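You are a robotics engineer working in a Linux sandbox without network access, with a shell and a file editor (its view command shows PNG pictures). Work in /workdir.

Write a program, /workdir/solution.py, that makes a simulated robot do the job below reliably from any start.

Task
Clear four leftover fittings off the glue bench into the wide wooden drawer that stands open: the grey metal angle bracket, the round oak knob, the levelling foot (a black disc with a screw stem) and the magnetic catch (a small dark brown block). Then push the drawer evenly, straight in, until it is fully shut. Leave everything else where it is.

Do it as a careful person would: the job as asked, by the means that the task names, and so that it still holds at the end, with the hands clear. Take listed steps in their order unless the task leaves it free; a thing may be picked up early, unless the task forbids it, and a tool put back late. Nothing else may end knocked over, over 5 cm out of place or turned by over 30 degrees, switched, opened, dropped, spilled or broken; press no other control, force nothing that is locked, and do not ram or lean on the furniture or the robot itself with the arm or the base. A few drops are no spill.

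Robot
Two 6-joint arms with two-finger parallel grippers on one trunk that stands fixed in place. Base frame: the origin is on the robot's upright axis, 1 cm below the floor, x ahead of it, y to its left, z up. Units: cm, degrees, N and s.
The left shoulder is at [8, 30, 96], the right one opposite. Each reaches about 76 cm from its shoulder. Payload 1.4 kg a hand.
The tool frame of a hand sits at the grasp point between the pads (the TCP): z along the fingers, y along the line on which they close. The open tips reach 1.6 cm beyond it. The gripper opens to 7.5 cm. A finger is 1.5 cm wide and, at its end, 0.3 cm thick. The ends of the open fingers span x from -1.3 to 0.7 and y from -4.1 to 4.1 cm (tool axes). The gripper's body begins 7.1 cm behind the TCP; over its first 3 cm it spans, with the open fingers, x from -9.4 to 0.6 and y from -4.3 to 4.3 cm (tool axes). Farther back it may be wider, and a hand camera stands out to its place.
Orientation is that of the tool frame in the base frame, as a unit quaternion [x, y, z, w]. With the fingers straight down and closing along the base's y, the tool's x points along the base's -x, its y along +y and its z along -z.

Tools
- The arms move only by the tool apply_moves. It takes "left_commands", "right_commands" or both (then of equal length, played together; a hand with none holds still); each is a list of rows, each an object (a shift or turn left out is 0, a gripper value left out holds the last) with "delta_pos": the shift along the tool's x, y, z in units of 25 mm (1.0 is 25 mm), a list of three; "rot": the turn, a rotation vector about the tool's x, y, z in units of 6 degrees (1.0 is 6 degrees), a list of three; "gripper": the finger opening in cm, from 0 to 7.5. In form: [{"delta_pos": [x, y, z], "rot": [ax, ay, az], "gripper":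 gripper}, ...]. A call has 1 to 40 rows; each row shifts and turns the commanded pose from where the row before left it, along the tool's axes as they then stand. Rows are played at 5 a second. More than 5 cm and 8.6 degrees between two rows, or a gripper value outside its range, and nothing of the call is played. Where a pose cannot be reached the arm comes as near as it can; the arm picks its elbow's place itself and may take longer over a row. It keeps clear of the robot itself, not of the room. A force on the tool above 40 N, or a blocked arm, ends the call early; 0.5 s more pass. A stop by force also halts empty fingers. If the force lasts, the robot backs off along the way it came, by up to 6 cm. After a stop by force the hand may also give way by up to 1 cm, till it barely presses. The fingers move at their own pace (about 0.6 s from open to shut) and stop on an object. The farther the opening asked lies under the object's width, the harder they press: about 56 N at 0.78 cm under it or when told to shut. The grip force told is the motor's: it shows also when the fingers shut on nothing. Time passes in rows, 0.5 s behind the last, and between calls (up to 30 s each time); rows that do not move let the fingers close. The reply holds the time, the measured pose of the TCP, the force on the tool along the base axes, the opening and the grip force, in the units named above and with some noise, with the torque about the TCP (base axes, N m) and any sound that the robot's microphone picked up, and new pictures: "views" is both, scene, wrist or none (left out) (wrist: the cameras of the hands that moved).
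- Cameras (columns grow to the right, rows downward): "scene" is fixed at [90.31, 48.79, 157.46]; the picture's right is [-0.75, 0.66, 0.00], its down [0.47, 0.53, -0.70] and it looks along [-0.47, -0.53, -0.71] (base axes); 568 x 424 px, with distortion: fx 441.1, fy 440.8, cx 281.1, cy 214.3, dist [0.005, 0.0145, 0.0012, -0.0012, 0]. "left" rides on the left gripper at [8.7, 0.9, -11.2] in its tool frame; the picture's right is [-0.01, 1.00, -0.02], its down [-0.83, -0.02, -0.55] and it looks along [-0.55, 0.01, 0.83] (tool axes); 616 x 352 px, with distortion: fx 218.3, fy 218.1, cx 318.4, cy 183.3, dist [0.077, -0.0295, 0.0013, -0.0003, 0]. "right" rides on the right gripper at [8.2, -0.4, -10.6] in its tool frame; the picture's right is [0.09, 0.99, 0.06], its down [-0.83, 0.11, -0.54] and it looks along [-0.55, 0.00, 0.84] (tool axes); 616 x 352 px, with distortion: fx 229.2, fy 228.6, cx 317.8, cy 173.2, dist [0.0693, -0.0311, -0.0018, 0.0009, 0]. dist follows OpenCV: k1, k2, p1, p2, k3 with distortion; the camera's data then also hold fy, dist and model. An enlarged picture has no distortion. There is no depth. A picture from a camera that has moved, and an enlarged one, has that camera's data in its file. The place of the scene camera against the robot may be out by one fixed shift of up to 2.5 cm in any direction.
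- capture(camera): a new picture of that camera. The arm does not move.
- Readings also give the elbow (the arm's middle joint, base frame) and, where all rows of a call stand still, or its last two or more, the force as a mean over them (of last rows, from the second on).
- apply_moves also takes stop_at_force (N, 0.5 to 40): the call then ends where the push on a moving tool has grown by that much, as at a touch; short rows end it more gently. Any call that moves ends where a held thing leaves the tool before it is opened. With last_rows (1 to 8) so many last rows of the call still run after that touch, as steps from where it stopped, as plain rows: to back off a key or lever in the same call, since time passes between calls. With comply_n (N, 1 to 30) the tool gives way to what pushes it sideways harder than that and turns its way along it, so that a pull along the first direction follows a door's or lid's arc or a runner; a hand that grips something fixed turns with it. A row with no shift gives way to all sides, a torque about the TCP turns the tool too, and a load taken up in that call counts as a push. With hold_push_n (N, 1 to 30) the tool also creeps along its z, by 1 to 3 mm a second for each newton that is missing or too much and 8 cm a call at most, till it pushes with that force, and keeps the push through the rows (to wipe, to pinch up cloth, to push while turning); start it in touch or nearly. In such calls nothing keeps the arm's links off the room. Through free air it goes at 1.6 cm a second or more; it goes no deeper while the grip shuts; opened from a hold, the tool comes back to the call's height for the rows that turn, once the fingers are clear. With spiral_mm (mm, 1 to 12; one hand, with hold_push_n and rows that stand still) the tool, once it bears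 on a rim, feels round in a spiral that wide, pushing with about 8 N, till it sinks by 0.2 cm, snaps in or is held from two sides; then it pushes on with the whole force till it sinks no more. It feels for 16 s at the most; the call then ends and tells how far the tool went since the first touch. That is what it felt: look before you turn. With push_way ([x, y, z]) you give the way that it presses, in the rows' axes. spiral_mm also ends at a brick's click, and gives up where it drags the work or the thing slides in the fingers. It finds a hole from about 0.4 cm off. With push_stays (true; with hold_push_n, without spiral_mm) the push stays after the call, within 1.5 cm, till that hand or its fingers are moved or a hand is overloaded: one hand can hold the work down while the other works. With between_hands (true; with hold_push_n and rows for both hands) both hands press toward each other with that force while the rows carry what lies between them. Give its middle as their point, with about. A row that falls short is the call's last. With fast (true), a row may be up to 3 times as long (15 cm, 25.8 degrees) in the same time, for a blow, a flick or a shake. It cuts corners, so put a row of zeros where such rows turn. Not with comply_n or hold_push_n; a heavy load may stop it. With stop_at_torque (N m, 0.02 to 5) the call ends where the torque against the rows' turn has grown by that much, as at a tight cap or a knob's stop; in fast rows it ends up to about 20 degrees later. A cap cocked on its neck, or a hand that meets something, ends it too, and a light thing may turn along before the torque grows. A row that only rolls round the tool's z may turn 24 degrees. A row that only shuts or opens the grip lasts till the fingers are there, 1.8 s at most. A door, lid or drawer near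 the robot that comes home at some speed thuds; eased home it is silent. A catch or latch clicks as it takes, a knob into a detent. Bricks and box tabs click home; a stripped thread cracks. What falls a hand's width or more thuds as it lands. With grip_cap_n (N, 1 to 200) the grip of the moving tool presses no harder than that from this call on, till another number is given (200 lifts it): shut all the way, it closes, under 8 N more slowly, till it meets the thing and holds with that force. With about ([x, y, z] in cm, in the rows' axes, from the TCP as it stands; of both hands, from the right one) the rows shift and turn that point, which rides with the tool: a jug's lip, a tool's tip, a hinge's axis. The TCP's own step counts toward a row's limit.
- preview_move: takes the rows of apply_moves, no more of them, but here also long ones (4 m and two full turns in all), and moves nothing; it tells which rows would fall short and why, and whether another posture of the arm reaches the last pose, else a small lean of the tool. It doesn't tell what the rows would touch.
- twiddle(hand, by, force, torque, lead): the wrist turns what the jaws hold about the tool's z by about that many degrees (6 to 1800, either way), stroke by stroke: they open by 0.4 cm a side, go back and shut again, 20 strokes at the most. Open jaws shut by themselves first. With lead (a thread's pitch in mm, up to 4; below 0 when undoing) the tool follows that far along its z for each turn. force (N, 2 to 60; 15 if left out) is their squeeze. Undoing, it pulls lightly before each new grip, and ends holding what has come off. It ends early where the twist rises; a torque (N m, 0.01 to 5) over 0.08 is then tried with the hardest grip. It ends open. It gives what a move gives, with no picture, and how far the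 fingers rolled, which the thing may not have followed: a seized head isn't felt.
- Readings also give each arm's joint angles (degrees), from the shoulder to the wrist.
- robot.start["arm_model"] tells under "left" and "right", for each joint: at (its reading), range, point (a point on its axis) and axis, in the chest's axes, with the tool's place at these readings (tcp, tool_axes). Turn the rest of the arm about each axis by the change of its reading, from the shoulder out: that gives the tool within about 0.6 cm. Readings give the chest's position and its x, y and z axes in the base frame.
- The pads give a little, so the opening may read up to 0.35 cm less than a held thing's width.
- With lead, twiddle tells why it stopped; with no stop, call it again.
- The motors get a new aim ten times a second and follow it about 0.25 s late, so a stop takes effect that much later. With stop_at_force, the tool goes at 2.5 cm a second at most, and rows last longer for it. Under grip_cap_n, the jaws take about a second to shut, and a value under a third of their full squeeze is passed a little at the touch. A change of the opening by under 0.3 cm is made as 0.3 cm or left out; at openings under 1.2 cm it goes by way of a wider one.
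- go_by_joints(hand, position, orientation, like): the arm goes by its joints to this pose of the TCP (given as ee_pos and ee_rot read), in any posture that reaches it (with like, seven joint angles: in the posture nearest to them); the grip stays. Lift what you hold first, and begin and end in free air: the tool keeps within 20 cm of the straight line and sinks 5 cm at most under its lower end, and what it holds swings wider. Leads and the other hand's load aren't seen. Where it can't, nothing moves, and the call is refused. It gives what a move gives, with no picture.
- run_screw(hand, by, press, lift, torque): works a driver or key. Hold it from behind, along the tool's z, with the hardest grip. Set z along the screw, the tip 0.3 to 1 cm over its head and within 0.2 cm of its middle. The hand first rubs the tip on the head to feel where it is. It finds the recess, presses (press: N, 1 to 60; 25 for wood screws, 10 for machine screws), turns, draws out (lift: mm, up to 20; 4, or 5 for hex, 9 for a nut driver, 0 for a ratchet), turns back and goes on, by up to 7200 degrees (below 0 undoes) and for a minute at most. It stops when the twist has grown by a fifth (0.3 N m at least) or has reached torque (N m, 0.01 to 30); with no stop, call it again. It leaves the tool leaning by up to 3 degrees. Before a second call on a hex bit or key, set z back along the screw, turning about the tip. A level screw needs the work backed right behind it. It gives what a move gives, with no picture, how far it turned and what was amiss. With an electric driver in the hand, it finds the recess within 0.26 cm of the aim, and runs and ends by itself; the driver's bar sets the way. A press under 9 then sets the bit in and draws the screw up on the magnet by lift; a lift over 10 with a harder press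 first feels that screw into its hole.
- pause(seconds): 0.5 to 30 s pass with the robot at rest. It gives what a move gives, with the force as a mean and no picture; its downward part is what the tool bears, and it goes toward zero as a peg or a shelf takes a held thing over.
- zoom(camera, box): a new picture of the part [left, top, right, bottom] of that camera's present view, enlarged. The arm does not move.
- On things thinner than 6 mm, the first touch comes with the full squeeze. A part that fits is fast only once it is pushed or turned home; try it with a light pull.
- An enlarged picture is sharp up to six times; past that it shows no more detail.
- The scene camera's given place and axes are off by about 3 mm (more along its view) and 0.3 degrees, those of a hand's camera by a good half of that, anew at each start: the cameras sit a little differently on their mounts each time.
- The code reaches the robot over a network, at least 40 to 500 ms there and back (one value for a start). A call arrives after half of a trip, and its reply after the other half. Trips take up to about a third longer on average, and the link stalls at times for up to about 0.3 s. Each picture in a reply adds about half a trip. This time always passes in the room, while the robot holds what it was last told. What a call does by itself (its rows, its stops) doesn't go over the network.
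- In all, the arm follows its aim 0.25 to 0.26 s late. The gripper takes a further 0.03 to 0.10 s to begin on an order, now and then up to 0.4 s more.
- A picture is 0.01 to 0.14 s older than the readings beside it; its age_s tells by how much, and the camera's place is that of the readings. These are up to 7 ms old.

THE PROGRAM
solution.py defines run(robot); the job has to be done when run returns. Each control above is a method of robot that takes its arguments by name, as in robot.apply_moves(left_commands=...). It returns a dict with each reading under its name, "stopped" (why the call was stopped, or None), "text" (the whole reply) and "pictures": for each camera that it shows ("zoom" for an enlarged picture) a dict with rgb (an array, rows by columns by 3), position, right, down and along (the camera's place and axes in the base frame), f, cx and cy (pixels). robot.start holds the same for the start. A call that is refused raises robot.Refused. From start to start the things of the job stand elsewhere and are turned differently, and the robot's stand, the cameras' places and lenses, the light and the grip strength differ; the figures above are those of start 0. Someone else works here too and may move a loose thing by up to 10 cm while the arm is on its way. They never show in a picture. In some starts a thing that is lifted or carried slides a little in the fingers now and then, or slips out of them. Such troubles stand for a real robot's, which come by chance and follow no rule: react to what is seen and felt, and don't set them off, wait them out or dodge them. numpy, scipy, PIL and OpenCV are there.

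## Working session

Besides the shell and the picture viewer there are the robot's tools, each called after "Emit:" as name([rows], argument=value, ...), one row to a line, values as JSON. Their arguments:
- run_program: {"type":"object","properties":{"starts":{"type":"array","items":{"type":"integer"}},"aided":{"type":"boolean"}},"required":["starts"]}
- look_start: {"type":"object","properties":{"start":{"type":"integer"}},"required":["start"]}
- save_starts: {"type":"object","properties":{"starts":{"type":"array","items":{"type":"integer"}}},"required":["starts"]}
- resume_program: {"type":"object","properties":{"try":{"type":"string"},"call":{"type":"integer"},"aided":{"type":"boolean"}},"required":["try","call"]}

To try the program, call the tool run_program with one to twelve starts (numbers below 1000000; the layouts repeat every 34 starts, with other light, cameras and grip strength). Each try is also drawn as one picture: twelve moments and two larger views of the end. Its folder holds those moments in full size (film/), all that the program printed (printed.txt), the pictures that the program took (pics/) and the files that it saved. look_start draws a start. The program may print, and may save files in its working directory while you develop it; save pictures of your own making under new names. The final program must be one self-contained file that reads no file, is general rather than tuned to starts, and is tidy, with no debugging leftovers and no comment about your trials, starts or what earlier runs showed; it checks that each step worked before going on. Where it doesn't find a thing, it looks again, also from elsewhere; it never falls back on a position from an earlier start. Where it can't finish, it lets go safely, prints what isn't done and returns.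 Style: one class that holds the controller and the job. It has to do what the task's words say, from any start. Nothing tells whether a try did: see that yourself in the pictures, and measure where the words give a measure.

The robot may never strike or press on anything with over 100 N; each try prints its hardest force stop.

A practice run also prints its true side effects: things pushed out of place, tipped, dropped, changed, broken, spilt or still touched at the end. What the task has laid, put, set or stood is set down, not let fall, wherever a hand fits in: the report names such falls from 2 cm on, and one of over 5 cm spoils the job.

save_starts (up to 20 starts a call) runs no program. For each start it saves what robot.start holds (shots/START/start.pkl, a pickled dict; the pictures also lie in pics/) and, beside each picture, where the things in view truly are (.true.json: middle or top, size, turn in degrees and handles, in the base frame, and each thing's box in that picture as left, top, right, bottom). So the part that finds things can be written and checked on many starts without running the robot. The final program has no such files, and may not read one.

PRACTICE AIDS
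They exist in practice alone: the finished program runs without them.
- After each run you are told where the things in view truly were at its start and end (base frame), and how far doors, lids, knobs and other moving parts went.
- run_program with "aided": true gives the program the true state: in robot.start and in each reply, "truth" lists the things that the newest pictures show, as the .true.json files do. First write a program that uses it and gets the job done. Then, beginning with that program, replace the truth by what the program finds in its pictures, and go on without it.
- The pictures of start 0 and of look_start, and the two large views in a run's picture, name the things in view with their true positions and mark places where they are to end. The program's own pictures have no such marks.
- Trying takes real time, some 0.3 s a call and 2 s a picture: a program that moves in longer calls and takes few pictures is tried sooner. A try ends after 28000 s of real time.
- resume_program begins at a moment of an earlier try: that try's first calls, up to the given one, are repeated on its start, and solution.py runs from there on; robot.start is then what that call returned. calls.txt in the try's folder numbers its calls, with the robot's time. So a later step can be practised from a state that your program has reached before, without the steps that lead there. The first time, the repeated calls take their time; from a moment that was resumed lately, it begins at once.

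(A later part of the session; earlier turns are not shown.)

```bash
cd /workdir/dev; cat p5.py
```

```text
# ---------------------------------------------------------------- the job

BENCH_HEIGHT = 87.0  # where the search for the top begins
FOLDED = np.array([0, -30, 110, 70, 0, 0.0])
BENCH_AREA = [(-44, -50, 0), (0, 50, 0)]
TRAY_SPOTS = grid(span(4, 34, 2.5), span(-19, 19, 2.5), [FLOOR])
PUSH_HEIGHT = FLOOR + 6.6


class DrawerJob:
    """The controller of both arms and the job that it does with them."""

    def __init__(self, robot):
        self.robot, self.state = robot, robot.start
        self.scene = make_view(robot.start["pictures"]["scene"], fixed=True)
        self.scene_shift = np.zeros(3)
        self.offsets = {hand: np.zeros(6) for hand in SIDES}
        self.command = {hand: self.reading(hand) for hand in SIDES}
        self.mounts, self.parking = {}, {}
        for hand in SIDES:
            view, arm = make_view(robot.start["pictures"][hand]), links(hand, self.reading(hand))
            self.mounts[hand] = Record(eye=(view.eye - arm.tcp) @ arm.axes, axes=arm.axes.T @ view.axes)
        self.bench, self.bench_views = None, []
        self.things = {}
        self.looks = []
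        self.scales = {}
        self.tray_seen = np.zeros(len(TRAY_SPOTS), bool)
        self.tried = {name: [] for name in FITTINGS}

    # ---- moving

    def reading(self, hand):
        angles = np.array(self.state[hand + "_joint angles"])[[0, 1, 3, 4, 5, 6]] - [0, 0, 0, 0, 90, 0]
        return angles * np.where([1, 0, 0, 0, 1, 1], -SIDES[hand], 1)

    def arm(self, hand):
        """Where the arm truly is."""
        return links(hand, self.reading(hand) + self.offsets[hand])

    def aim(self, hand):
        """The true posture that the arm was last sent to."""
        return self.command[hand] + self.offsets[hand]

    def gap(self, hand):
        return self.state[hand + "_finger_gap"]

    def feasible(self, hand, postures, spare=0.0):
        sent = postures - self.offsets[hand]
        return ((sent >= LOWEST + spare) & (sent <= HIGHEST - spare)).all(-1) & (postures[..., 2] > CRANK + 1)

    def play(self, hand, postures, pace=3.0, gripper=None, **options):
        """Runs through the postures at `pace` cm a row; tells whether it got through."""
        path = np.vstack([self.command[hand], np.clip(postures - self.offsets[hand], LOWEST, HIGHEST)])
        arm = links(hand, path)
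        twist = norm(to_rotvec(arm.axes[:-1].swapaxes(1, 2) @ arm.axes[1:]))
        run = np.r_[0, np.cumsum(np.maximum(norm(np.diff(arm.tcp, axis=0)), twist / 2.2) + 1e-6)]
        marks = span(0, run[-1], pace)
        path = np.array([np.interp(np.r_[marks, marks[-1]], run, joint) for joint in path.T]).T
        arm = links(hand, path)
        rows = [{"delta_pos": ((arm.tcp[k + 1] - arm.tcp[k]) @ arm.axes[k] / 2.5).tolist(),
                 "rot": (to_rotvec(arm.axes[k].T @ arm.axes[k + 1]) / 6).tolist()} for k in range(len(path) - 1)]
        if gripper is not None:
            rows[0]["gripper"] = float(np.clip(gripper, 0, 7.5))
        for first in range(0, len(rows), 40):
            self.state = self.robot.apply_moves(**{hand + "_commands": rows[first:first + 40]}, **options)
            last = min(first + 40, len(rows))
            if self.state["stopped"]:
                self.command[hand] = path[first + norm(arm.tcp[first:last + 1] - self.state[hand + "_ee_pos"]).argmin()]
                dbg("STOPPED", self.state["text"])  # DBG
                return False
            self.command[hand] = path[last]
        dbg_move(self, hand)  # DBG
        return True

    def shift(self, hand, by, twist=np.zeros(3), **options):
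        """Moves the tool's aim in a straight line."""
        aim = links(hand, self.aim(hand))
        return self.play(hand, straight(hand, self.aim(hand), aim.tcp + by, from_rotvec(twist) @ aim.axes), **options)

    def grip(self, hand, opening):
        self.state = self.robot.apply_moves(**{hand + "_commands": [{"gripper": float(min(opening, 7.5))}, {}, {}]})
        dbg_move(self, hand)  # DBG
        return self.gap(hand)

    def settle(self, hand, tcp, axes, within=0.25):
        """Leads the soft arm until it truly rests at the pose; gives the miss that is left."""
        for _ in range(4):
            now, aim = self.arm(hand), links(hand, self.aim(hand))
            miss, twist = tcp - now.tcp, to_rotvec(axes @ now.axes.T)
            if norm(miss) < within and norm(twist) < 2.5:
                break
            lead = np.clip(aim.tcp + miss - tcp, -2.2, 2.2)
            lean = from_rotvec(np.clip(to_rotvec(aim.axes @ axes.T) + 0.7 * twist, -4, 4))
            self.play(hand, straight(hand, self.aim(hand), tcp + lead, lean @ axes), pace=0.6)
        dbg("  settled", tcp - self.arm(hand).tcp, to_rotvec(axes @ self.arm(hand).axes.T))  # DBG
        return tcp - self.arm(hand).tcp

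    def renew_aim(self, hand):
        """In free air, makes the robot's commanded pose and the one kept here the same again."""
        arm = links(hand, self.command[hand])
        try:
            self.state = self.robot.go_by_joints(hand=hand, position=arm.tcp.tolist(),
                                                 orientation=Rotation.from_matrix(arm.axes).as_quat().tolist(),
                                                 like=list(self.state[hand + "_joint angles"]))
        except self.robot.Refused as refusal:
            dbg("refused", refusal)  # DBG
            self.command[hand] = np.clip(self.reading(hand), LOWEST, HIGHEST)
        dbg_move(self, hand)  # DBG

    def gear(self, hand, gap, load=None):
        """The balls that ride on the tool; `load` is a thing given in the tool's frame."""
        mount = self.mounts[hand]
        gear = hand_balls(gap, mount.eye - 1.4 * mount.axes[:, 2])
        if load:
            gear["load"] = balls(np.vstack(solid(load))[::3 if KINDS[load.name].round else 1], 0.0)
        return gear

    def loose_obstacles(self, without=None):
        return [item for name, thing in self.things.items() if name != without for item in obstacles_of(thing)]

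    def obstacles(self, opening=None, floor=True):
        """All that the arms must keep clear of, with or without the drawer's floor."""
        boxes = furniture(self.bench.opening if opening is None else opening)
        boxes[0, :, 1] = -200, 200
        boxes = np.r_[boxes if floor else np.delete(boxes, 2, 0), [[(-75, -200, -80), (PANEL_FRONT, 200, -8)]]]
        return TRUNK + [obstacle(*box, self.bench.origin, self.bench.axes) for box in boxes] + self.loose_obstacles()

    def room(self, hand, postures, gear, obstacles):
        """The least free distance around the arm in each posture."""
        groups = arm_balls(hand, postures, gear)
        del groups["upper arm"]
        return clearance(np.concatenate(list(groups.values()), 1), obstacles).min(1)

    def travel(self, hand, goal, gripper=None, load=None):
        """Goes to a posture by the lowest of a few ways that keeps clear of everything."""
        start, obstacles = self.aim(hand), self.obstacles()
        gear = self.gear(hand, max(self.gap(hand), gripper or 0), load)

        def raised(posture, height):
            arm = links(hand, posture)
            way = straight(hand, posture, arm.tcp + UP * max(0, self.bench.origin[2] + height - arm.tcp[2]), arm.axes)
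            return np.clip(way - self.offsets[hand], LOWEST, HIGHEST) + self.offsets[hand]

        ways = []
        for height in (-99, 4, 7, 10, 14, 19, 25):
            rise, drop = raised(start, height), raised(goal, height)[::-1]
            way = np.vstack([rise, span(rise[-1], drop[0], 1.5), drop])
            free, tcp = self.room(hand, way, gear, obstacles), links(hand, way).tcp
            wanted = np.minimum(free[0] + 0.1 * norm(tcp - tcp[0]), free[-1] + 0.1 * norm(tcp - tcp[-1])) - 0.3
            ways.append((max(0, (np.minimum(wanted, 2.5) - free).max()), way))
            if ways[-1][0] == 0:
                break
        dbg("travel", [round(w[0], 1) for w in ways], goal)  # DBG
        return self.play(hand, min(ways, key=lambda way: way[0])[1], 2.0 if load else 3.0, gripper)

    def park(self, hand):
        if np.abs(self.command[hand] - self.parking[hand]).max() > 5:
            self.travel(hand, self.parking[hand] + self.offsets[hand])

    def clear_the_view(self):
        """Lifts both hands and folds the arms where they hide least from the scene camera."""
        work = grid(span(30, 85, 5), span(-40, 40, 5), (BENCH_HEIGHT + FLOOR, BENCH_HEIGHT))
        row, column, seen = cells(self.scene, project(self.scene, work))
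        for hand, side in SIDES.items():
            def hiding(posture):
                cover = self.cover(self.scene, hand, posture)
                return (cover[row, column] & seen).sum() + 0.03 * abs(posture[0] - 60 * side)

            self.parking[hand] = min((FOLDED + [side * yaw, 0, 0, 0, 0, 0] for yaw in range(0, 121, 20)), key=hiding)
            self.shift(hand, 12 * UP)
            folded = FOLDED + [self.command[hand][0], 0, 0, 0, 0, 0]
            self.play(hand, np.r_[span(self.command[hand], folded, 2), span(folded, self.parking[hand], 2)])
            self.renew_aim(hand)

    # ---- looking

    def cover(self, view, hand, posture, margin=3.0):
        """The pixels that an arm may hide."""
        bulges = np.r_[np.eye(3), -np.eye(3)]
        groups = arm_balls(hand, posture, self.gear(hand, self.gap(hand)))
        return silhouette(view, [(group[0, :, None, :3] + (group[0, :, None, 3:] + margin) * bulges).reshape(-1, 3)
                                 for name, group in groups.items() if view.fixed or name not in ("stalk", "camera")])

    def scene_view(self, points=None):
        """A new picture of the scene camera, enlarged on the points if there are any."""
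        if points is None:
            picture = self.robot.capture(camera="scene")["pictures"]["scene"]
        else:
            pixels = project(self.scene, points)
            low = np.clip(pixels.min(0) - 8, 0, self.scene.size - 60)
            high = np.clip(pixels.max(0) + 8, low + 60, self.scene.size)
            picture = self.robot.zoom(camera="scene", box=[int(v) for v in (*low, *high)])["pictures"]["zoom"]
        view = make_view(picture, fixed=True)
        view.eye = self.scene.eye
        for hand in SIDES:
            view.open &= ~self.cover(view, hand, self.reading(hand) + self.offsets[hand], 1.5)
        return view

    def camera_pose(self, hand, posture):
        arm, mount = links(hand, posture), self.mounts[hand]
        return arm.tcp + arm.axes @ mount.eye, arm.axes @ mount.axes

    def hand_view(self, hand):
        view = make_view(self.robot.capture(camera=hand)["pictures"][hand])
        posture = self.reading(hand) + self.offsets[hand]
        view.eye, view.axes = self.camera_pose(hand, posture)
        view.open &= ~self.cover(view, hand, posture, 0.25)
        return view

    def tray_area(self):
        return [(-10, 1 - HALF_TRAY, FLOOR), (self.bench.opening + TRAY_FRONT - 1, HALF_TRAY - 1, FLOOR)]

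    def find_furniture(self):
        """Finds the bench, the drawer and the things that have to stay; tells whether it is sure of them."""
        view = self.scene_view()
        self.bench = find_bench(view, BENCH_HEIGHT)
        sure = self.bench.score > 60
        dbg("bench", self.bench)  # DBG
        close = self.scene_view(to_room(self.bench, block((0, -27, FLOOR), (self.bench.opening, 27, RIM))))
        self.bench_views = [view, close]
        self.bench = fit_bench(self.bench_views, self.bench, (2, 1, 0), (0.4, 0.4, 0.6, 0.2, 0.4))
        self.seen_top = self.bench.origin[2] - self.scene_shift[2]
        for name in BYSTANDERS:
            for thing in search(view, name, self.bench, [(-55, -65, 0), (0, 65, 0)])[:1]:
                if thing.score > KINDS[name].sure:
                    self.things[name] = thing
        self.find_wedges(close)
        dbg_view(self, view, "scene"); dbg_view(self, close, "drawer")  # DBG
        return sure

    def find_wedges(self, view):
        view = into_tray(view, self.bench)
        self.tray_seen |= shows(view, to_room(self.bench, TRAY_SPOTS[:, None] + ring(3, 0))).all(1)
        for thing in search(view, "wedge", self.bench, self.tray_area()):
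            corners = to_bench(self.bench, solid(thing)[0])
            inside = corners[:, 0].max() < self.bench.opening + TRAY_FRONT and np.abs(corners[:, 1]).max() < HALF_TRAY
            new = all(norm(thing.place - other.place) > 5 for other in self.things.values())
            if inside and new and thing.score > 0.75 * KINDS["wedge"].sure:
                dbg("wedge", to_bench(self.bench, thing.place), thing.score)  # DBG
                self.things["wedge %d" % sum(other.name == "wedge" for other in self.things.values())] = thing

    def stowed(self, name):
        return name in self.things and self.things[name].place[2] < self.bench.origin[2] + RIM

    def find_fittings(self, views, area, bar=1.0):
        """Looks for the missing fittings in an area; tells whether none is missing any more."""
        if area[0][2] < 0:
            views = [into_tray(view, self.bench) for view in views]
        for name in sorted(set(FITTINGS) - set(self.things), key=lambda name: -KINDS[name].sure):
            kind, found = KINDS[name], []
            for rests in ([np.eye(3)], kind.tipped):
                if not any(thing.score > 1.12 * kind.sure for thing in found):
                    found += [thing for view in views
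                              for thing in search(view, name, self.bench, area, rests, self.scales.get(name))[:4]
                              if all(norm(footing(thing) - footing(other)) > 0.7 * radius_of(other.name)
                                     for other in self.things.values())]
            found = [(thing.score - 0.04 * (thing.axes[2, 2] < 0.9), thing) for thing in found]
            score, thing = max(found, key=lambda item: item[0], default=(0, None))
            dbg("find", name, [(to_bench(self.bench, t.place).round(1), round(s, 2), round(t.axes[2, 2], 1)) for s, t in sorted(found, key=lambda i: -i[0])[:1]])  # DBG
            if score > bar * kind.sure:
                self.things[name] = thing
        for view in views: dbg_view(self, view, "find")  # DBG
        return set(FITTINGS) <= set(self.things)

    def survey(self):
        """Searches the whole top with the scene camera."""
        tiles = [to_room(self.bench, block((x - 13, y - 17, 0), (x + 13, y + 17, 4)))
                 for x, y in product((-10, -32), (-42, -14, 14, 42))]
        return self.find_fittings([self.scene_view(tile) for tile in tiles if shows(self.scene, tile).any()], BENCH_AREA)

    def look_around(self, hand, spot, reach):
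        """Searches near a spot of the top or the drawer's floor, with the hand's camera and then the scene's."""
        middle = to_bench(self.bench, spot)
        low, high = BENCH_AREA if middle[2] > RIM else self.tray_area()
        area = [np.clip(middle + side * reach, low, high) for side in (-1, 1)]
        return (self.find_fittings([self.hand_view(hand)], area)
                or self.find_fittings([self.scene_view(to_room(self.bench, block(area[0] - 2, area[1] + 4)))], area))

    def look_everywhere(self):
        """Searches the top and the drawer with the arms out of the way, and then from the hands."""
        for hand in SIDES:
            self.park(hand)
        tray = self.tray_area()
        if self.survey() or self.find_fittings([self.scene_view(to_room(self.bench, block(*tray)))], tray):
            return True
        targets = [(np.mean(tray, 0) + [4, y, 0], tray) for y in (-10, 10)] + [([-14, y, 0], BENCH_AREA) for y in (0, -24, 24)]
        for hand in self.hands():
            if self.calibrate(hand):
                for point, area in targets:
                    for posture in self.viewpoints(hand, to_room(self.bench, point), 2):
                        self.travel(hand, posture, gripper=7.5)
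                        if self.find_fittings([self.hand_view(hand)], area, 0.9):
                            return True
                self.park(hand)
        return False

    def hands(self):
        """The hands, the one nearer to the bench first."""
        return sorted(SIDES, key=lambda hand: to_bench(self.bench, pivot_of(hand))[0])

    def viewpoints(self, hand, point, count):
        """Postures, well apart, from which the hand's camera sees the point."""
        around, up, distance = grid(span(-60, 60, 15), (30, 40, 50, 65, 80), (22, 28, 34, 40, 46, 52, 60)).T
        outward = heading(point - pivot_of(hand))
        sights = turn(2, outward + around) @ turn(1, 90 + up)
        axes = sights @ turn(1, 21)
        eyes = point - sights[..., 2] * distance[:, None]
        postures = solve(hand, eyes - axes @ self.mounts[hand].eye, axes)
        good = self.feasible(hand, postures, 3)
        good &= self.room(hand, postures, self.gear(hand, 7.5), self.obstacles()) >= 5
        good &= links(hand, postures).tcp[:, 2] > self.bench.origin[2] + 10
        good &= ~hidden(np.tile(to_bench(self.bench, point + UP), (len(eyes), 1)), to_bench(self.bench, eyes),
                        furniture(self.bench.opening))
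        cost, chosen = np.where(good, distance / 12 + np.abs(up - 50) / 30 + np.abs(around) / 90, np.inf), []
        while len(chosen) < count and np.isfinite(cost.min()):
            chosen.append(cost.argmin())
            apart = norm(eyes - eyes[chosen[-1]])
            cost = np.where(apart < 5, np.inf, cost + np.maximum(0, 22 - apart) / 5)
        return postures[chosen]

    # ---- calibrating

    def calibrate(self, hand):
        """Learns the arm's joint offsets and the scene camera's shift from the hand camera's view of known things."""
        if self.calibrated(hand):
            return True
        places = [thing.place for name, thing in self.things.items() if name in FITTINGS and not self.stowed(name)]
        middle = np.mean(places + [to_room(self.bench, [-8, 0, 0])], 0)
        tray = to_room(self.bench, [self.bench.opening / 2, 0, FLOOR])
        for posture in [*self.viewpoints(hand, tray, 1), *self.viewpoints(hand, middle, 3)]:
            self.travel(hand, posture, gripper=7.5)
            view = self.learn_from_view(hand)
            self.find_wedges(view)
        self.bench = fit_bench(self.bench_views, self.bench, (1, 0), (0.4, 0.4, 0, 0, 0.4))
        return self.calibrated(hand)

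    def calibrated(self, hand):
        return sum(len(look.sightings) >= 2 for look in self.looks if look.hand == hand) >= 2

    def learn_from_view(self, hand):
        view = self.hand_view(hand)
        look = Record(hand=hand, reading=self.reading(hand), sightings=[])
        look.axes, look.weight = attitude(view, self.bench.axes, 2.5 if self.calibrated(hand) else 10)
        self.looks.append(look)
        self.adjust()
        view.eye, view.axes = self.camera_pose(hand, look.reading + self.offsets[hand])
        marks = [thing for thing in self.things.values() if shows(view, thing.place)
                 and thing.by_scene and thing.score > 0.8 * KINDS[thing.name].sure and thing.name != "core panel"
                 and not hidden(to_bench(self.bench, solid(thing)[0] + 0.2 * UP), to_bench(self.bench, view.eye),
                                furniture(self.bench.opening)).any()]
        reach = 1.5 if self.calibrated(hand) else 4.5
        shifts = grid(*[span(-reach, reach, 0.6)] * 3, [0], [0])
        votes = sum(outline_score(view, thing, 3, 0.6)(shifts) for thing in marks) - 0.004 * norm(shifts) ** 2
        for thing in marks:
            seen = sight(view, thing, 0.8, shifts[votes.argmax(), :3])
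            if seen:
                look.sightings.append(Record(ray=thing.place - self.scene.eye, level=thing.place[2] - self.bench.origin[2],
                                             local=(thing.place + seen.shift - view.eye) @ view.axes,
                                             weight=seen.weight @ view.axes))
        dbg("learn", hand, shifts[votes.argmax(), :3], len(look.sightings), "of", len(marks))  # DBG
        self.adjust()
        view.eye, view.axes = self.camera_pose(hand, look.reading + self.offsets[hand])
        dbg_view(self, view, "learn")  # DBG
        return view

    def adjust(self):
        """Fits the scene camera's shift, the top's height and the joint offsets to all that the hands saw."""
        given = self.scene.eye - self.scene_shift

        def errors(x):
            eye, offsets = given + x[:3], dict(zip(SIDES, x[4:].reshape(2, 6)))
            out = [x[:3] / 1.3, [(x[3] - x[2] - self.seen_top) / 1.2], x[4:] / np.tile([1, 1.2, 1.5, 4, 2, 4], 2)]
            for look in self.looks:
                place, axes = self.camera_pose(look.hand, look.reading + offsets[look.hand])
                out.append(look.weight @ to_rotvec(axes @ look.axes.T))
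                for seen in look.sightings:
                    point = eye + seen.ray * (x[3] + seen.level - eye[2]) / seen.ray[2]
                    out.append(seen.weight @ ((point - place) @ axes - seen.local))
            return np.concatenate(out)

        x = least_squares(errors, np.r_[self.scene_shift, self.bench.origin[2], *self.offsets.values()],
                          loss="soft_l1", f_scale=1.5).x
        dbg("adjust", x, "rms %.2f" % errors(x)[16:].std())  # DBG
        old_eye, eye, rise = self.scene.eye, given + x[:3], x[3] - self.bench.origin[2]

        def moved(point):
            growth = (point[2] + rise - eye[2]) / (point[2] - old_eye[2])
            return eye + (point - old_eye) * growth, growth

        for thing in self.things.values():
            thing.place, growth = moved(thing.place)
            thing.scale *= growth
        self.bench.origin = moved(self.bench.origin)[0]
        for view in [self.scene, *self.bench_views]:
            view.eye = eye
        self.scene_shift, self.offsets = x[:3], dict(zip(SIDES, x[4:].reshape(2, 6)))
```

```bash
cd /workdir/dev; cat p6.py p7.py; cat dbg.py x1.py
```

```text
    # ---- planning

    def cheapest(self, batches, crowding):
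        """The best of the candidate poses, or None; `crowding` gives the added cost of some of a batch."""
        best = None
        for batch in sorted(batches, key=lambda batch: batch.cost.min(initial=np.inf)):
            postures = solve(batch.hand, batch.tcp, batch.axes)
            arm = links(batch.hand, postures)
            stretch = np.maximum(0, norm(arm.cuff - arm.shoulder) + 1 - UPPER_ARM - FOREARM)
            cost = (batch.cost + 2 * stretch ** 2 + 0.6 * (not self.calibrated(batch.hand))
                    + 0.5 * ~self.feasible(batch.hand, postures, 7))
            cost[~self.feasible(batch.hand, postures, 2)] = np.inf
            order = np.argsort(cost)
            for first in range(0, len(order), 150):
                some = order[first:first + 150]
                some = some[cost[some] < (best.cost if best else np.inf)]
                if not len(some):
                    break
                total = cost[some] + crowding(batch, some)
                if total.min() < (best.cost if best else np.inf):
                    k = some[total.argmin()]
                    best = Record(**{**vars(batch), "tcp": batch.tcp[k], "axes": batch.axes[k], "way": batch.way[k],
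                                     "cost": total.min()})
        return best

    def crowding(self, batch, some, stations, rules, load=None):
        """The cost of tight spots on the way in; a rule names groups of balls, obstacles, least and ample room."""
        gear, cost = self.gear(batch.hand, batch.opening, load), np.zeros(len(some))
        for back in stations:
            alive = np.isfinite(cost)
            k = some[alive]
            postures = solve(batch.hand, batch.tcp[k] + back * batch.way[k], batch.axes[k])
            groups = arm_balls(batch.hand, postures, gear)
            here = np.where(self.feasible(batch.hand, postures, 2), 0, np.inf)
            for names, items, least, ample in rules:
                free = clearance(np.concatenate([groups[name] for name in names], 1), items, ample).min(1)
                here = here + np.where(free < least, np.inf, 2.5 * (1 - free / ample) ** 2)
            cost[alive] = np.maximum(cost[alive], here)
        return cost

    def repeats(self, name, hand, axes):
        """The cost of coming at a fitting in a way that has failed on it."""
        return sum(1.2 * ((axes * old).sum((1, 2)) > 2.9) for used, old in self.tried[name] if used == hand)

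    def lowest(self, axes, spheres):
        """For each attitude, the lowest point of these balls as seen from the TCP."""
        ball = spheres[(axes[:, 2] @ spheres[:, :3].T - spheres[:, 3]).argmin(1)]
        return (axes @ ball[:, :3, None])[..., 0] - ball[:, 3:] * UP

    def plan_pinch(self, name):
        thing, kind, batches = self.things[name], KINDS[name], []
        leans = grid(span(-15, 85, 5), span(-40, 40, 10), span(-110, 110, 10))
        comfort = (((leans - [15, 0, 0]) / [45, 40, 160]) ** 2).sum(1)
        for hand, (point, axis, width, slant, price) in product(SIDES, kind.holds):
            point, axis, width = thing.place + thing.scale * thing.axes @ point, thing.axes[:, axis], thing.scale * width
            axes = leaning(hand, point, leans)
            along = np.minimum(np.abs(axes[..., 1] @ axis), 1)
            askew = np.degrees(np.arcsin(along) if kind.round else np.arccos(along))
            slope = np.degrees(np.arcsin(np.abs(axes[:, 2, 1])))
            cost = price + comfort + 2 * (askew / slant) ** 2 + (slope / 22) ** 2 + self.repeats(name, hand, axes)
            axes, cost = axes[askew <= slant], cost[askew <= slant]
            way = unit(UP - axes[:, 2, 1:2] * axes[..., 1] - 0.6 * axes[..., 2])
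            for (depth, worry), spare in product(((0, 0), (0.8, 0.5)), (1.8, 3.2, 4.6)):
                opening, tcp = min(7.5, width + spare), point - depth * axes[..., 2]
                fingers = np.vstack([self.gear(hand, opening)[finger] for finger in FINGERS])
                lift = np.maximum(0, self.bench.origin[2] + 0.12 - (tcp + self.lowest(axes, fingers))[:, 2])
                batches.append(Record(hand=hand, tcp=tcp + lift[:, None] * UP, axes=axes, way=way, opening=opening,
                                      point=point, axis=axis, width=width,
                                      cost=np.where(lift < 0.6, cost + worry + lift + 0.05 * spare, np.inf)))
        rules = [(FINGERS, self.loose_obstacles(name), 0.25, 1.8), (BODY, self.obstacles(), 0, 2.0),
                 (FINGERS, obstacles_of(thing), 0.35, 1.2)]
        return self.cheapest(batches, lambda batch, some: self.crowding(batch, some, (0, 1.5, 3, 5, 8), rules))

    def plan_drag(self, name):
        """A pose for pressing the shut fingertips on a far fitting, and the pull that brings it nearer."""
        thing, batches = self.things[name], []
        leans = grid(span(40, 86, 2), span(-30, 30, 5), span(-110, 110, 10))
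        for hand, (point, price) in product(SIDES, KINDS[name].presses if thing.axes[2, 2] > 0.9 else []):
            pull = self.plan_pull(hand, name)
            if pull is not None:
                facing = turn(2, heading(thing.place - pivot_of(hand))) if KINDS[name].round else thing.axes
                point = thing.place + thing.scale * facing @ point
                axes = leaning(hand, point, leans)
                low = self.lowest(axes, np.vstack([self.gear(hand, 0)[finger] for finger in FINGERS]))
                tip = (low * axes[..., 2]).sum(1) > 1.2
                cost = (price + ((leans[:, 0] - 55) / 40) ** 2 + axes[:, 2, 0] ** 2 + self.repeats(name, hand, axes))[tip]
                batches.append(Record(hand=hand, tcp=point - axes[tip] @ [0, 0, 1.5] * [1, 1, 0] - low[tip] * UP,
                                      axes=axes[tip], way=np.tile(UP, (tip.sum(), 1)), opening=0.0, pull=pull, cost=cost))
        rules = [(FINGERS, self.loose_obstacles(name), 0.25, 1.8), (BODY, self.obstacles(), 0.8, 2.5)]
        return self.cheapest(batches, lambda batch, some: self.crowding(batch, some, (0, 3, 8), rules))

    def plan_pull(self, hand, name):
        """The way toward the arm along which a fitting stays on the top and clear of the other things."""
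        start = footing(self.things[name])
        home = (pivot_of(hand) - start) * [1, 1, 0]
        angle, length = grid(span(-60, 60, 10), span(3, 9, 1)).T
        pulls = turn(2, heading(home) + angle)[..., 0] * length[:, None]
        track = start + pulls[:, None] * np.array([0.4, 0.7, 1])[:, None] + UP
        free = clearance(balls(track, radius_of(name)), self.loose_obstacles(name), 2.5)
        brink = to_bench(self.bench, start + pulls)[:, 0]
        good = (free.min(1) > 0.2) & (brink < max(-5, to_bench(self.bench, start)[0] - 1))
        cost = np.maximum(0, norm(home - pulls) - 66) + 0.2 * length + np.abs(angle) / 20 - free[:, -1]
        return pulls[np.where(good, cost, np.inf).argmin()] if good.any() else None

    def plan_set_down(self, hand, load, opening):
        """A pose that stands the load, given in the tool's frame, on a free part of the drawer's floor."""
        leans = grid(span(-10, 70, 10), span(-30, 30, 15), span(-105, 105, 15))
        gear = self.gear(hand, opening, load)
        tipping = np.degrees(np.arccos(np.clip(leaning(hand, self.bench.origin, leans)[:, 2] @ load.up, -1, 1)))
        leans, tipping = leans[tipping < 60], tipping[tipping < 60]
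        walls = self.obstacles(floor=False)
        spots = to_room(self.bench, TRAY_SPOTS)
        free = clearance(balls(spots + UP, radius_of(load.name)), walls)
        usable = (free > 0.5) & (TRAY_SPOTS[:, 0] < self.bench.opening + TRAY_FRONT)
        axes = leaning(hand, spots[usable, None], leans).reshape(-1, 3, 3)
        under_load = self.lowest(axes, gear["load"])[:, 2]
        under = np.minimum(under_load, self.lowest(axes, np.vstack([gear[finger] for finger in FINGERS]))[:, 2])
        tcp = np.repeat(spots[usable], len(leans), 0) - axes @ gear["load"][:, :3].mean(0) * [1, 1, 0] - under[:, None] * UP
        cost = ((2.0 * ~self.tray_seen + (1 - free / 5) ** 2)[usable, None] + (tipping / 18) ** 2
                + (((leans - [15, 0, 0]) / [90, 50, 160]) ** 2).sum(1)).ravel() + 2 * (under_load - under)
        batch = Record(hand=hand, tcp=tcp, axes=axes, way=np.tile(UP, (len(tcp), 1)), opening=opening, cost=cost)
        rules = [(FINGERS + ("load",), walls, 0.8, 3.5), (BODY, self.obstacles(), 0.8, 3.5)]
        return self.cheapest([batch], lambda batch, some: self.crowding(batch, some, (0, 14, 24, 7, 19), rules, load))

    def plan_push(self, hand):
        """Postures that lead the shut fingertips along the drawer's middle line, from the front until home."""
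        down, aside, roll = grid(span(0, 65, 5), span(-50, 50, 10), span(-120, 120, 15)).T
        axes = self.bench.axes @ turn(2, 180 + aside) @ turn(1, 90 + down) @ turn(2, roll)
        gear, inward = self.gear(hand, 0), -self.bench.axes[:, 0]
        path, total, change = [], 0, np.zeros(len(axes))
        for opening in span(-1, self.bench.opening + 4, 2.5):
            tip = to_room(self.bench, [opening + PANEL_FRONT, 0, PUSH_HEIGHT])
            postures = solve(hand, tip - axes @ FINGERTIP, axes)
            k = np.nonzero(self.feasible(hand, postures, 3) & (change < 17))[0]
            arm = links(hand, postures[k])
            groups = arm_balls(hand, postures[k], gear)
            spheres = np.concatenate([groups[name] for name in BODY] + [groups[name][:, 8:] for name in FINGERS], 1)
            free = clearance(spheres, self.obstacles(opening=min(opening, self.bench.opening)), 3.0).min(1)
            lever = (norm(np.cross(tip - arm.cuff, inward)) ** 2 + norm(np.cross(tip - arm.wrist, inward)) ** 2
                     + 0.3 * norm(np.cross(tip - arm.shoulder, inward)) ** 2)
            cost = np.where(free > 0.2, lever / 200 + 3 * (1 - free / 3) ** 2 + change[k] / 40
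                            + ~self.feasible(hand, postures[k], 12), np.inf)
            if not np.isfinite(cost.min(initial=np.inf)):
                return None
            path.append(postures[k[cost.argmin()]])
            total += cost.min()
            change = norm(to_rotvec(axes @ axes[k[cost.argmin()]].T))
        return Record(hand=hand, path=np.array(path[::-1]), cost=total / len(path))

    # ---- handling the fittings

    def take_turn(self, hand):
        """Puts the other arm away and makes this one ready."""
        for other in set(SIDES) - {hand}:
            self.park(other)
        return self.calibrate(hand)

    def forget(self, name):
        """Takes a fitting off the map, as its place is no longer known."""
        thing = self.things.pop(name)
        self.scales[name] = thing.scale
        return thing

    def close_in(self, name, plan):
        """Brings the hand to the planned pose under the eye of its camera; tells whether the fitting is there."""
        hand, thing = plan.hand, self.things[name]
        certainty, pull, lead = np.diag(np.array([0.7, 0.7, 0.4]) ** -2), np.zeros(3), np.zeros(3)
        stations = (8, 4, 0 if plan.opening else 1.5)
        for back in stations:
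            tcp = plan.tcp + lead + back * plan.way
            if back == stations[0]:
                arrived = self.travel(hand, solve(hand, tcp, plan.axes), gripper=plan.opening)
            else:
                arrived = self.shift(hand, tcp - self.arm(hand).tcp, pace=0.8)
            if not arrived:
                return False
            if back == stations[-1]:
                self.settle(hand, tcp, plan.axes)
            view = self.hand_view(hand)
            seen = sight(view, thing, 0.6 + back / 8, lead)
            dbg("sight", name, back, seen and (seen.shift, round(seen.yaw), round(seen.score, 2)))  # DBG
            dbg_view(self, view, "in%d" % back, [changed(thing, np.r_[seen.shift, seen.yaw, 0])] if seen else [])  # DBG
            if seen and abs(seen.yaw) < 14:
                certainty = certainty + seen.weight.T @ seen.weight
                pull = pull + seen.weight.T @ seen.weight @ seen.shift
                lead = np.linalg.solve(certainty, pull)
            elif back != stations[-1]:
                return False
        dbg("LEAD", name, lead)  # DBG
        self.things[name] = changed(thing, np.r_[lead, 0, 0])
        return norm(self.settle(hand, plan.tcp + lead + back * plan.way, plan.axes, 0.3)) < 1.2

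    def back_off(self, plan):
        self.shift(plan.hand, 8 * plan.way, pace=1.2)
        self.renew_aim(plan.hand)

    def as_held(self, plan, thing):
        """The thing in the tool's frame, once the pads have turned it square to themselves."""
        arm, closing = self.arm(plan.hand), plan.axes[:, 1]
        along = (plan.axis @ closing) * closing
        square = Rotation.align_vectors([plan.axis - along if KINDS[thing.name].round else along], [plan.axis])[0]
        square = arm.axes.T @ square.as_matrix()
        return Record(name=thing.name, scale=thing.scale, axes=square @ thing.axes, up=square @ UP,
                      place=square @ (thing.place - arm.tcp))

    def pick(self, name, plan):
        """Pinches and lifts a fitting; gives it in the tool's frame, or None."""
        hand, load = plan.hand, None
        if self.close_in(name, plan):
            self.tried[name].append((hand, plan.axes))
            load = self.as_held(plan, self.things[name])
        thing = self.forget(name)
        if load and self.grip(hand, 0) > min(plan.width, 1) - 0.55:
            if self.shift(hand, 3.5 * unit(plan.way + UP), pace=0.8):
                view = self.hand_view(hand)
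                left_behind = sight(view, thing, 0.6)
                dbg_view(self, view, "lifted"); dbg("left behind", left_behind)  # DBG
                if self.gap(hand) > 0.4 or (plan.width < 0.8 and not left_behind):
                    return load
                self.shift(hand, -3.2 * unit(plan.way + UP), pace=0.8)
        self.grip(hand, plan.opening)
        self.back_off(plan)
        self.grip(hand, 7.5)
        self.look_around(hand, thing.place, 13)
        return None

    def carry(self, hand, load, plan):
        """Carries the load, only over the top and the drawer, to just above its place; tells whether it came along."""
        arm = self.arm(hand)
        here = to_bench(self.bench, arm.tcp)
        goals = [solve(hand, plan.tcp + 24 * UP, plan.axes)]
        if abs(here[1]) > HALF_TRAY - 4:
            gate = to_room(self.bench, [np.clip(here[0], -8, -3), np.sign(here[1]) * (HALF_TRAY - 7), here[2]])
            axes = turn(2, heading(gate - pivot_of(hand)) - heading(arm.tcp - pivot_of(hand))) @ arm.axes
            gates = solve(hand, gate + span(0, 10, 1)[:, None] * UP, axes)
            good = self.feasible(hand, gates) & (self.room(hand, gates, self.gear(hand, self.gap(hand), load), self.obstacles()) > 2.5)
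            goals = [*gates[good][:1], *goals]
        return (all(self.travel(hand, goal, load=load) for goal in goals)
                and self.shift(hand, plan.tcp + 2 * UP - self.arm(hand).tcp, pace=2.0))

    def touch_down(self, hand, drop):
        """Lowers the hand until it stays behind its aim, which should be after `drop`; gives by how much it does."""
        def behind():
            return self.arm(hand).tcp[2] - links(hand, self.aim(hand)).tcp[2]

        free = behind()
        for step in (drop + 0.5, 0.6, 0.6, 0.6, 0.6):
            if not self.shift(hand, -step * UP, pace=0.4) or behind() > max(free, 0.1) + 0.55:
                break
        dbg("touch", free, behind())  # DBG
        return behind() - free

    def stow(self, name, plan):
        """Takes a fitting from the top and stands it in the drawer, then looks whether it is there."""
        hand = plan.hand
        load = self.pick(name, plan)
        if not load:
            return
        opening = min(7.5, self.gap(hand) + 2)
        place = self.plan_set_down(hand, load, opening)
        dbg("place", place and (place.cost, to_bench(self.bench, place.tcp), solve(hand, place.tcp, place.axes)))  # DBG
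        if place is None:
            self.touch_down(hand, 3)
            self.grip(hand, plan.opening)
            self.back_off(plan)
        elif self.carry(hand, load, place):
            pressed = self.touch_down(hand, self.arm(hand).tcp[2] - place.tcp[2])
            dbg("SETDOWN", name, self.arm(hand).tcp - place.tcp)  # DBG
            self.shift(hand, max(0, pressed - 0.3) * UP, pace=0.4)
            self.grip(hand, opening)
            self.shift(hand, 9 * UP, pace=1.2)
            self.grip(hand, max(opening, 5))
            self.look_around(hand, place.tcp, 6)
        else:
            self.renew_aim(hand)
            self.grip(hand, 5)
            self.look_around(hand, self.arm(hand).tcp, 14)

    def drag(self, name, plan):
        """Draws a far fitting nearer with the shut fingertips, then looks where it has got to."""
        hand, moved = plan.hand, np.zeros(3)
        if self.close_in(name, plan):
            self.tried[name].append((hand, plan.axes))
            self.touch_down(hand, 1.5)
            dbg_view(self, self.hand_view(hand), "pressed")  # DBG
            self.shift(hand, plan.pull, pace=0.4)
            dbg_view(self, self.hand_view(hand), "pulled")  # DBG
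            moved = plan.pull
        spot = self.forget(name).place + moved / 2
        self.back_off(plan)
        self.grip(hand, 7.5)
        self.look_around(hand, spot, 13)

    def clear_bench(self):
        """Stows the fittings one by one; gives the names of those that aren't in the drawer."""
        attempts, searches = dict.fromkeys(FITTINGS, 0), 0
        while True:
            if not set(FITTINGS) <= set(self.things) and searches < 2:
                searches += not self.look_everywhere()
            choices = []
            for name in FITTINGS:
                if name in self.things and not self.stowed(name) and attempts[name] < 7:
                    pinch = self.plan_pinch(name)
                    drag = self.plan_drag(name) if not pinch or pinch.cost > 6 else None
                    way = attempts[name] + norm(self.things[name].place - self.bench.origin) / 10
                    choices += [(way + pinch.cost, self.stow, name, pinch)] if pinch else []
                    choices += [(way + drag.cost + 6, self.drag, name, drag)] if drag else []
            if not choices:
                return [name for name in FITTINGS if not self.stowed(name)]
            _, action, name, plan = min(choices, key=lambda choice: choice[0])
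            dbg("\nPLAN", action.__name__, name, plan.hand, "%.1f" % plan.cost, solve(plan.hand, plan.tcp, plan.axes), plan.opening)  # DBG
            ready = self.calibrated(plan.hand)
            attempts[name] += ready or not self.take_turn(plan.hand)
            if ready:
                self.take_turn(plan.hand)
                action(name, plan)


import pickle, time, traceback
np.set_printoptions(precision=2,suppress=True,linewidth=200,legacy='1.25')
_N=[0]; _V=[]
def dbg(*a):
    with open('dbg.txt','a') as f: print(*a,file=f)
def dbg_move(j,h):
    a,c,s=j.arm(h),links(h,j.aim(h)),j.state
    dbg('   t%.0f'%s['time_s'],h[0],to_bench(j.bench,a.tcp) if j.bench else a.tcp,'lag',a.tcp-c.tcp,'dq',(j.reading(h)-j.command[h]).round(1),'F',s[h+'_ft_force'],'gap',s[h+'_finger_gap'])
def dbg_view(j,v,tag,extra=()):
    im=v.rgb[...,::-1].copy(); e=cv2.morphologyEx(v.open.astype(np.uint8),cv2.MORPH_GRADIENT,np.ones((2,2)))>0; im[e]=(255,128,0)
    def dots(P,c):
        r,k,ok=cells(v,project(v,P)); im[r[ok],k[ok]]=c
    dots(to_room(j.bench,furniture_edges(j.bench,v.eye,.7)[0]),(0,255,255))
    for t in j.things.values():
        if (t.place-v.eye)@v.axes[:,2]>4: dots(outline(v,t,.25)[0],(0,255,0))
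    for t in extra: dots(outline(v,t,.2)[0],(0,0,255))
    if not hasattr(v,'n'):
        _N[0]+=1; v.n=_N[0]; _V.append(dict(tag=tag,n=v.n,rgb=v.rgb,position=v.eye,right=v.axes[:,0],down=v.axes[:,1],along=v.axes[:,2],f=v.focal[0],fy=v.focal[1],cx=v.centre[0],cy=v.centre[1],dist=v.dist,open=np.packbits(v.open),world=pickle.dumps((j.bench,j.things))))
        dbg('view',v.n,tag)
    cv2.imwrite('o%02d_%s.jpg'%(v.n,tag),im,[cv2.IMWRITE_JPEG_QUALITY,93])
def dbg_state(j,tag):
    d={k:v for k,v in vars(j).items() if k not in('robot','bench_views','scene','state')}; d['state']={k:v for k,v in j.state.items() if k!='pictures'}
    d['scene']=Record(**{k:v for k,v in vars(j.scene).items() if k not in('rgb','colour','edges','fields')})
    pickle.dump(d,open('state_%s.pkl'%tag,'wb'))
_run=run
def run(robot):
    t=time.process_time()
    try: _run(robot)
    except Exception: dbg(traceback.format_exc()); print(traceback.format_exc()[-600:])
    finally: dbg('cpu %.0f'%(time.process_time()-t)); pickle.dump(_V,open('views.pkl','wb'))
def run(robot):
    j=DrawerJob(robot); j.clear_the_view(); j.find_furniture(); dbg(j.survey(FITTINGS))
    for h in sorted(SIDES,key=lambda h:to_bench(j.bench,pivot_of(h))[0]):
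        dbg('calibrated',j.calibrate(h)); j.park(h)
        for t in robot.start['truth']:
            if t['name'] in FITTINGS and t['name'] in j.things: dbg('ERR',t['name'],j.things[t['name']].place-np.r_[t['centre'][:2],t['foot_top_z'][0]])
    dbg(robot.preview_move(left_commands=[{'delta_pos':[0,0,1]}])['text'])
    dbg_state(j,'cal')
```

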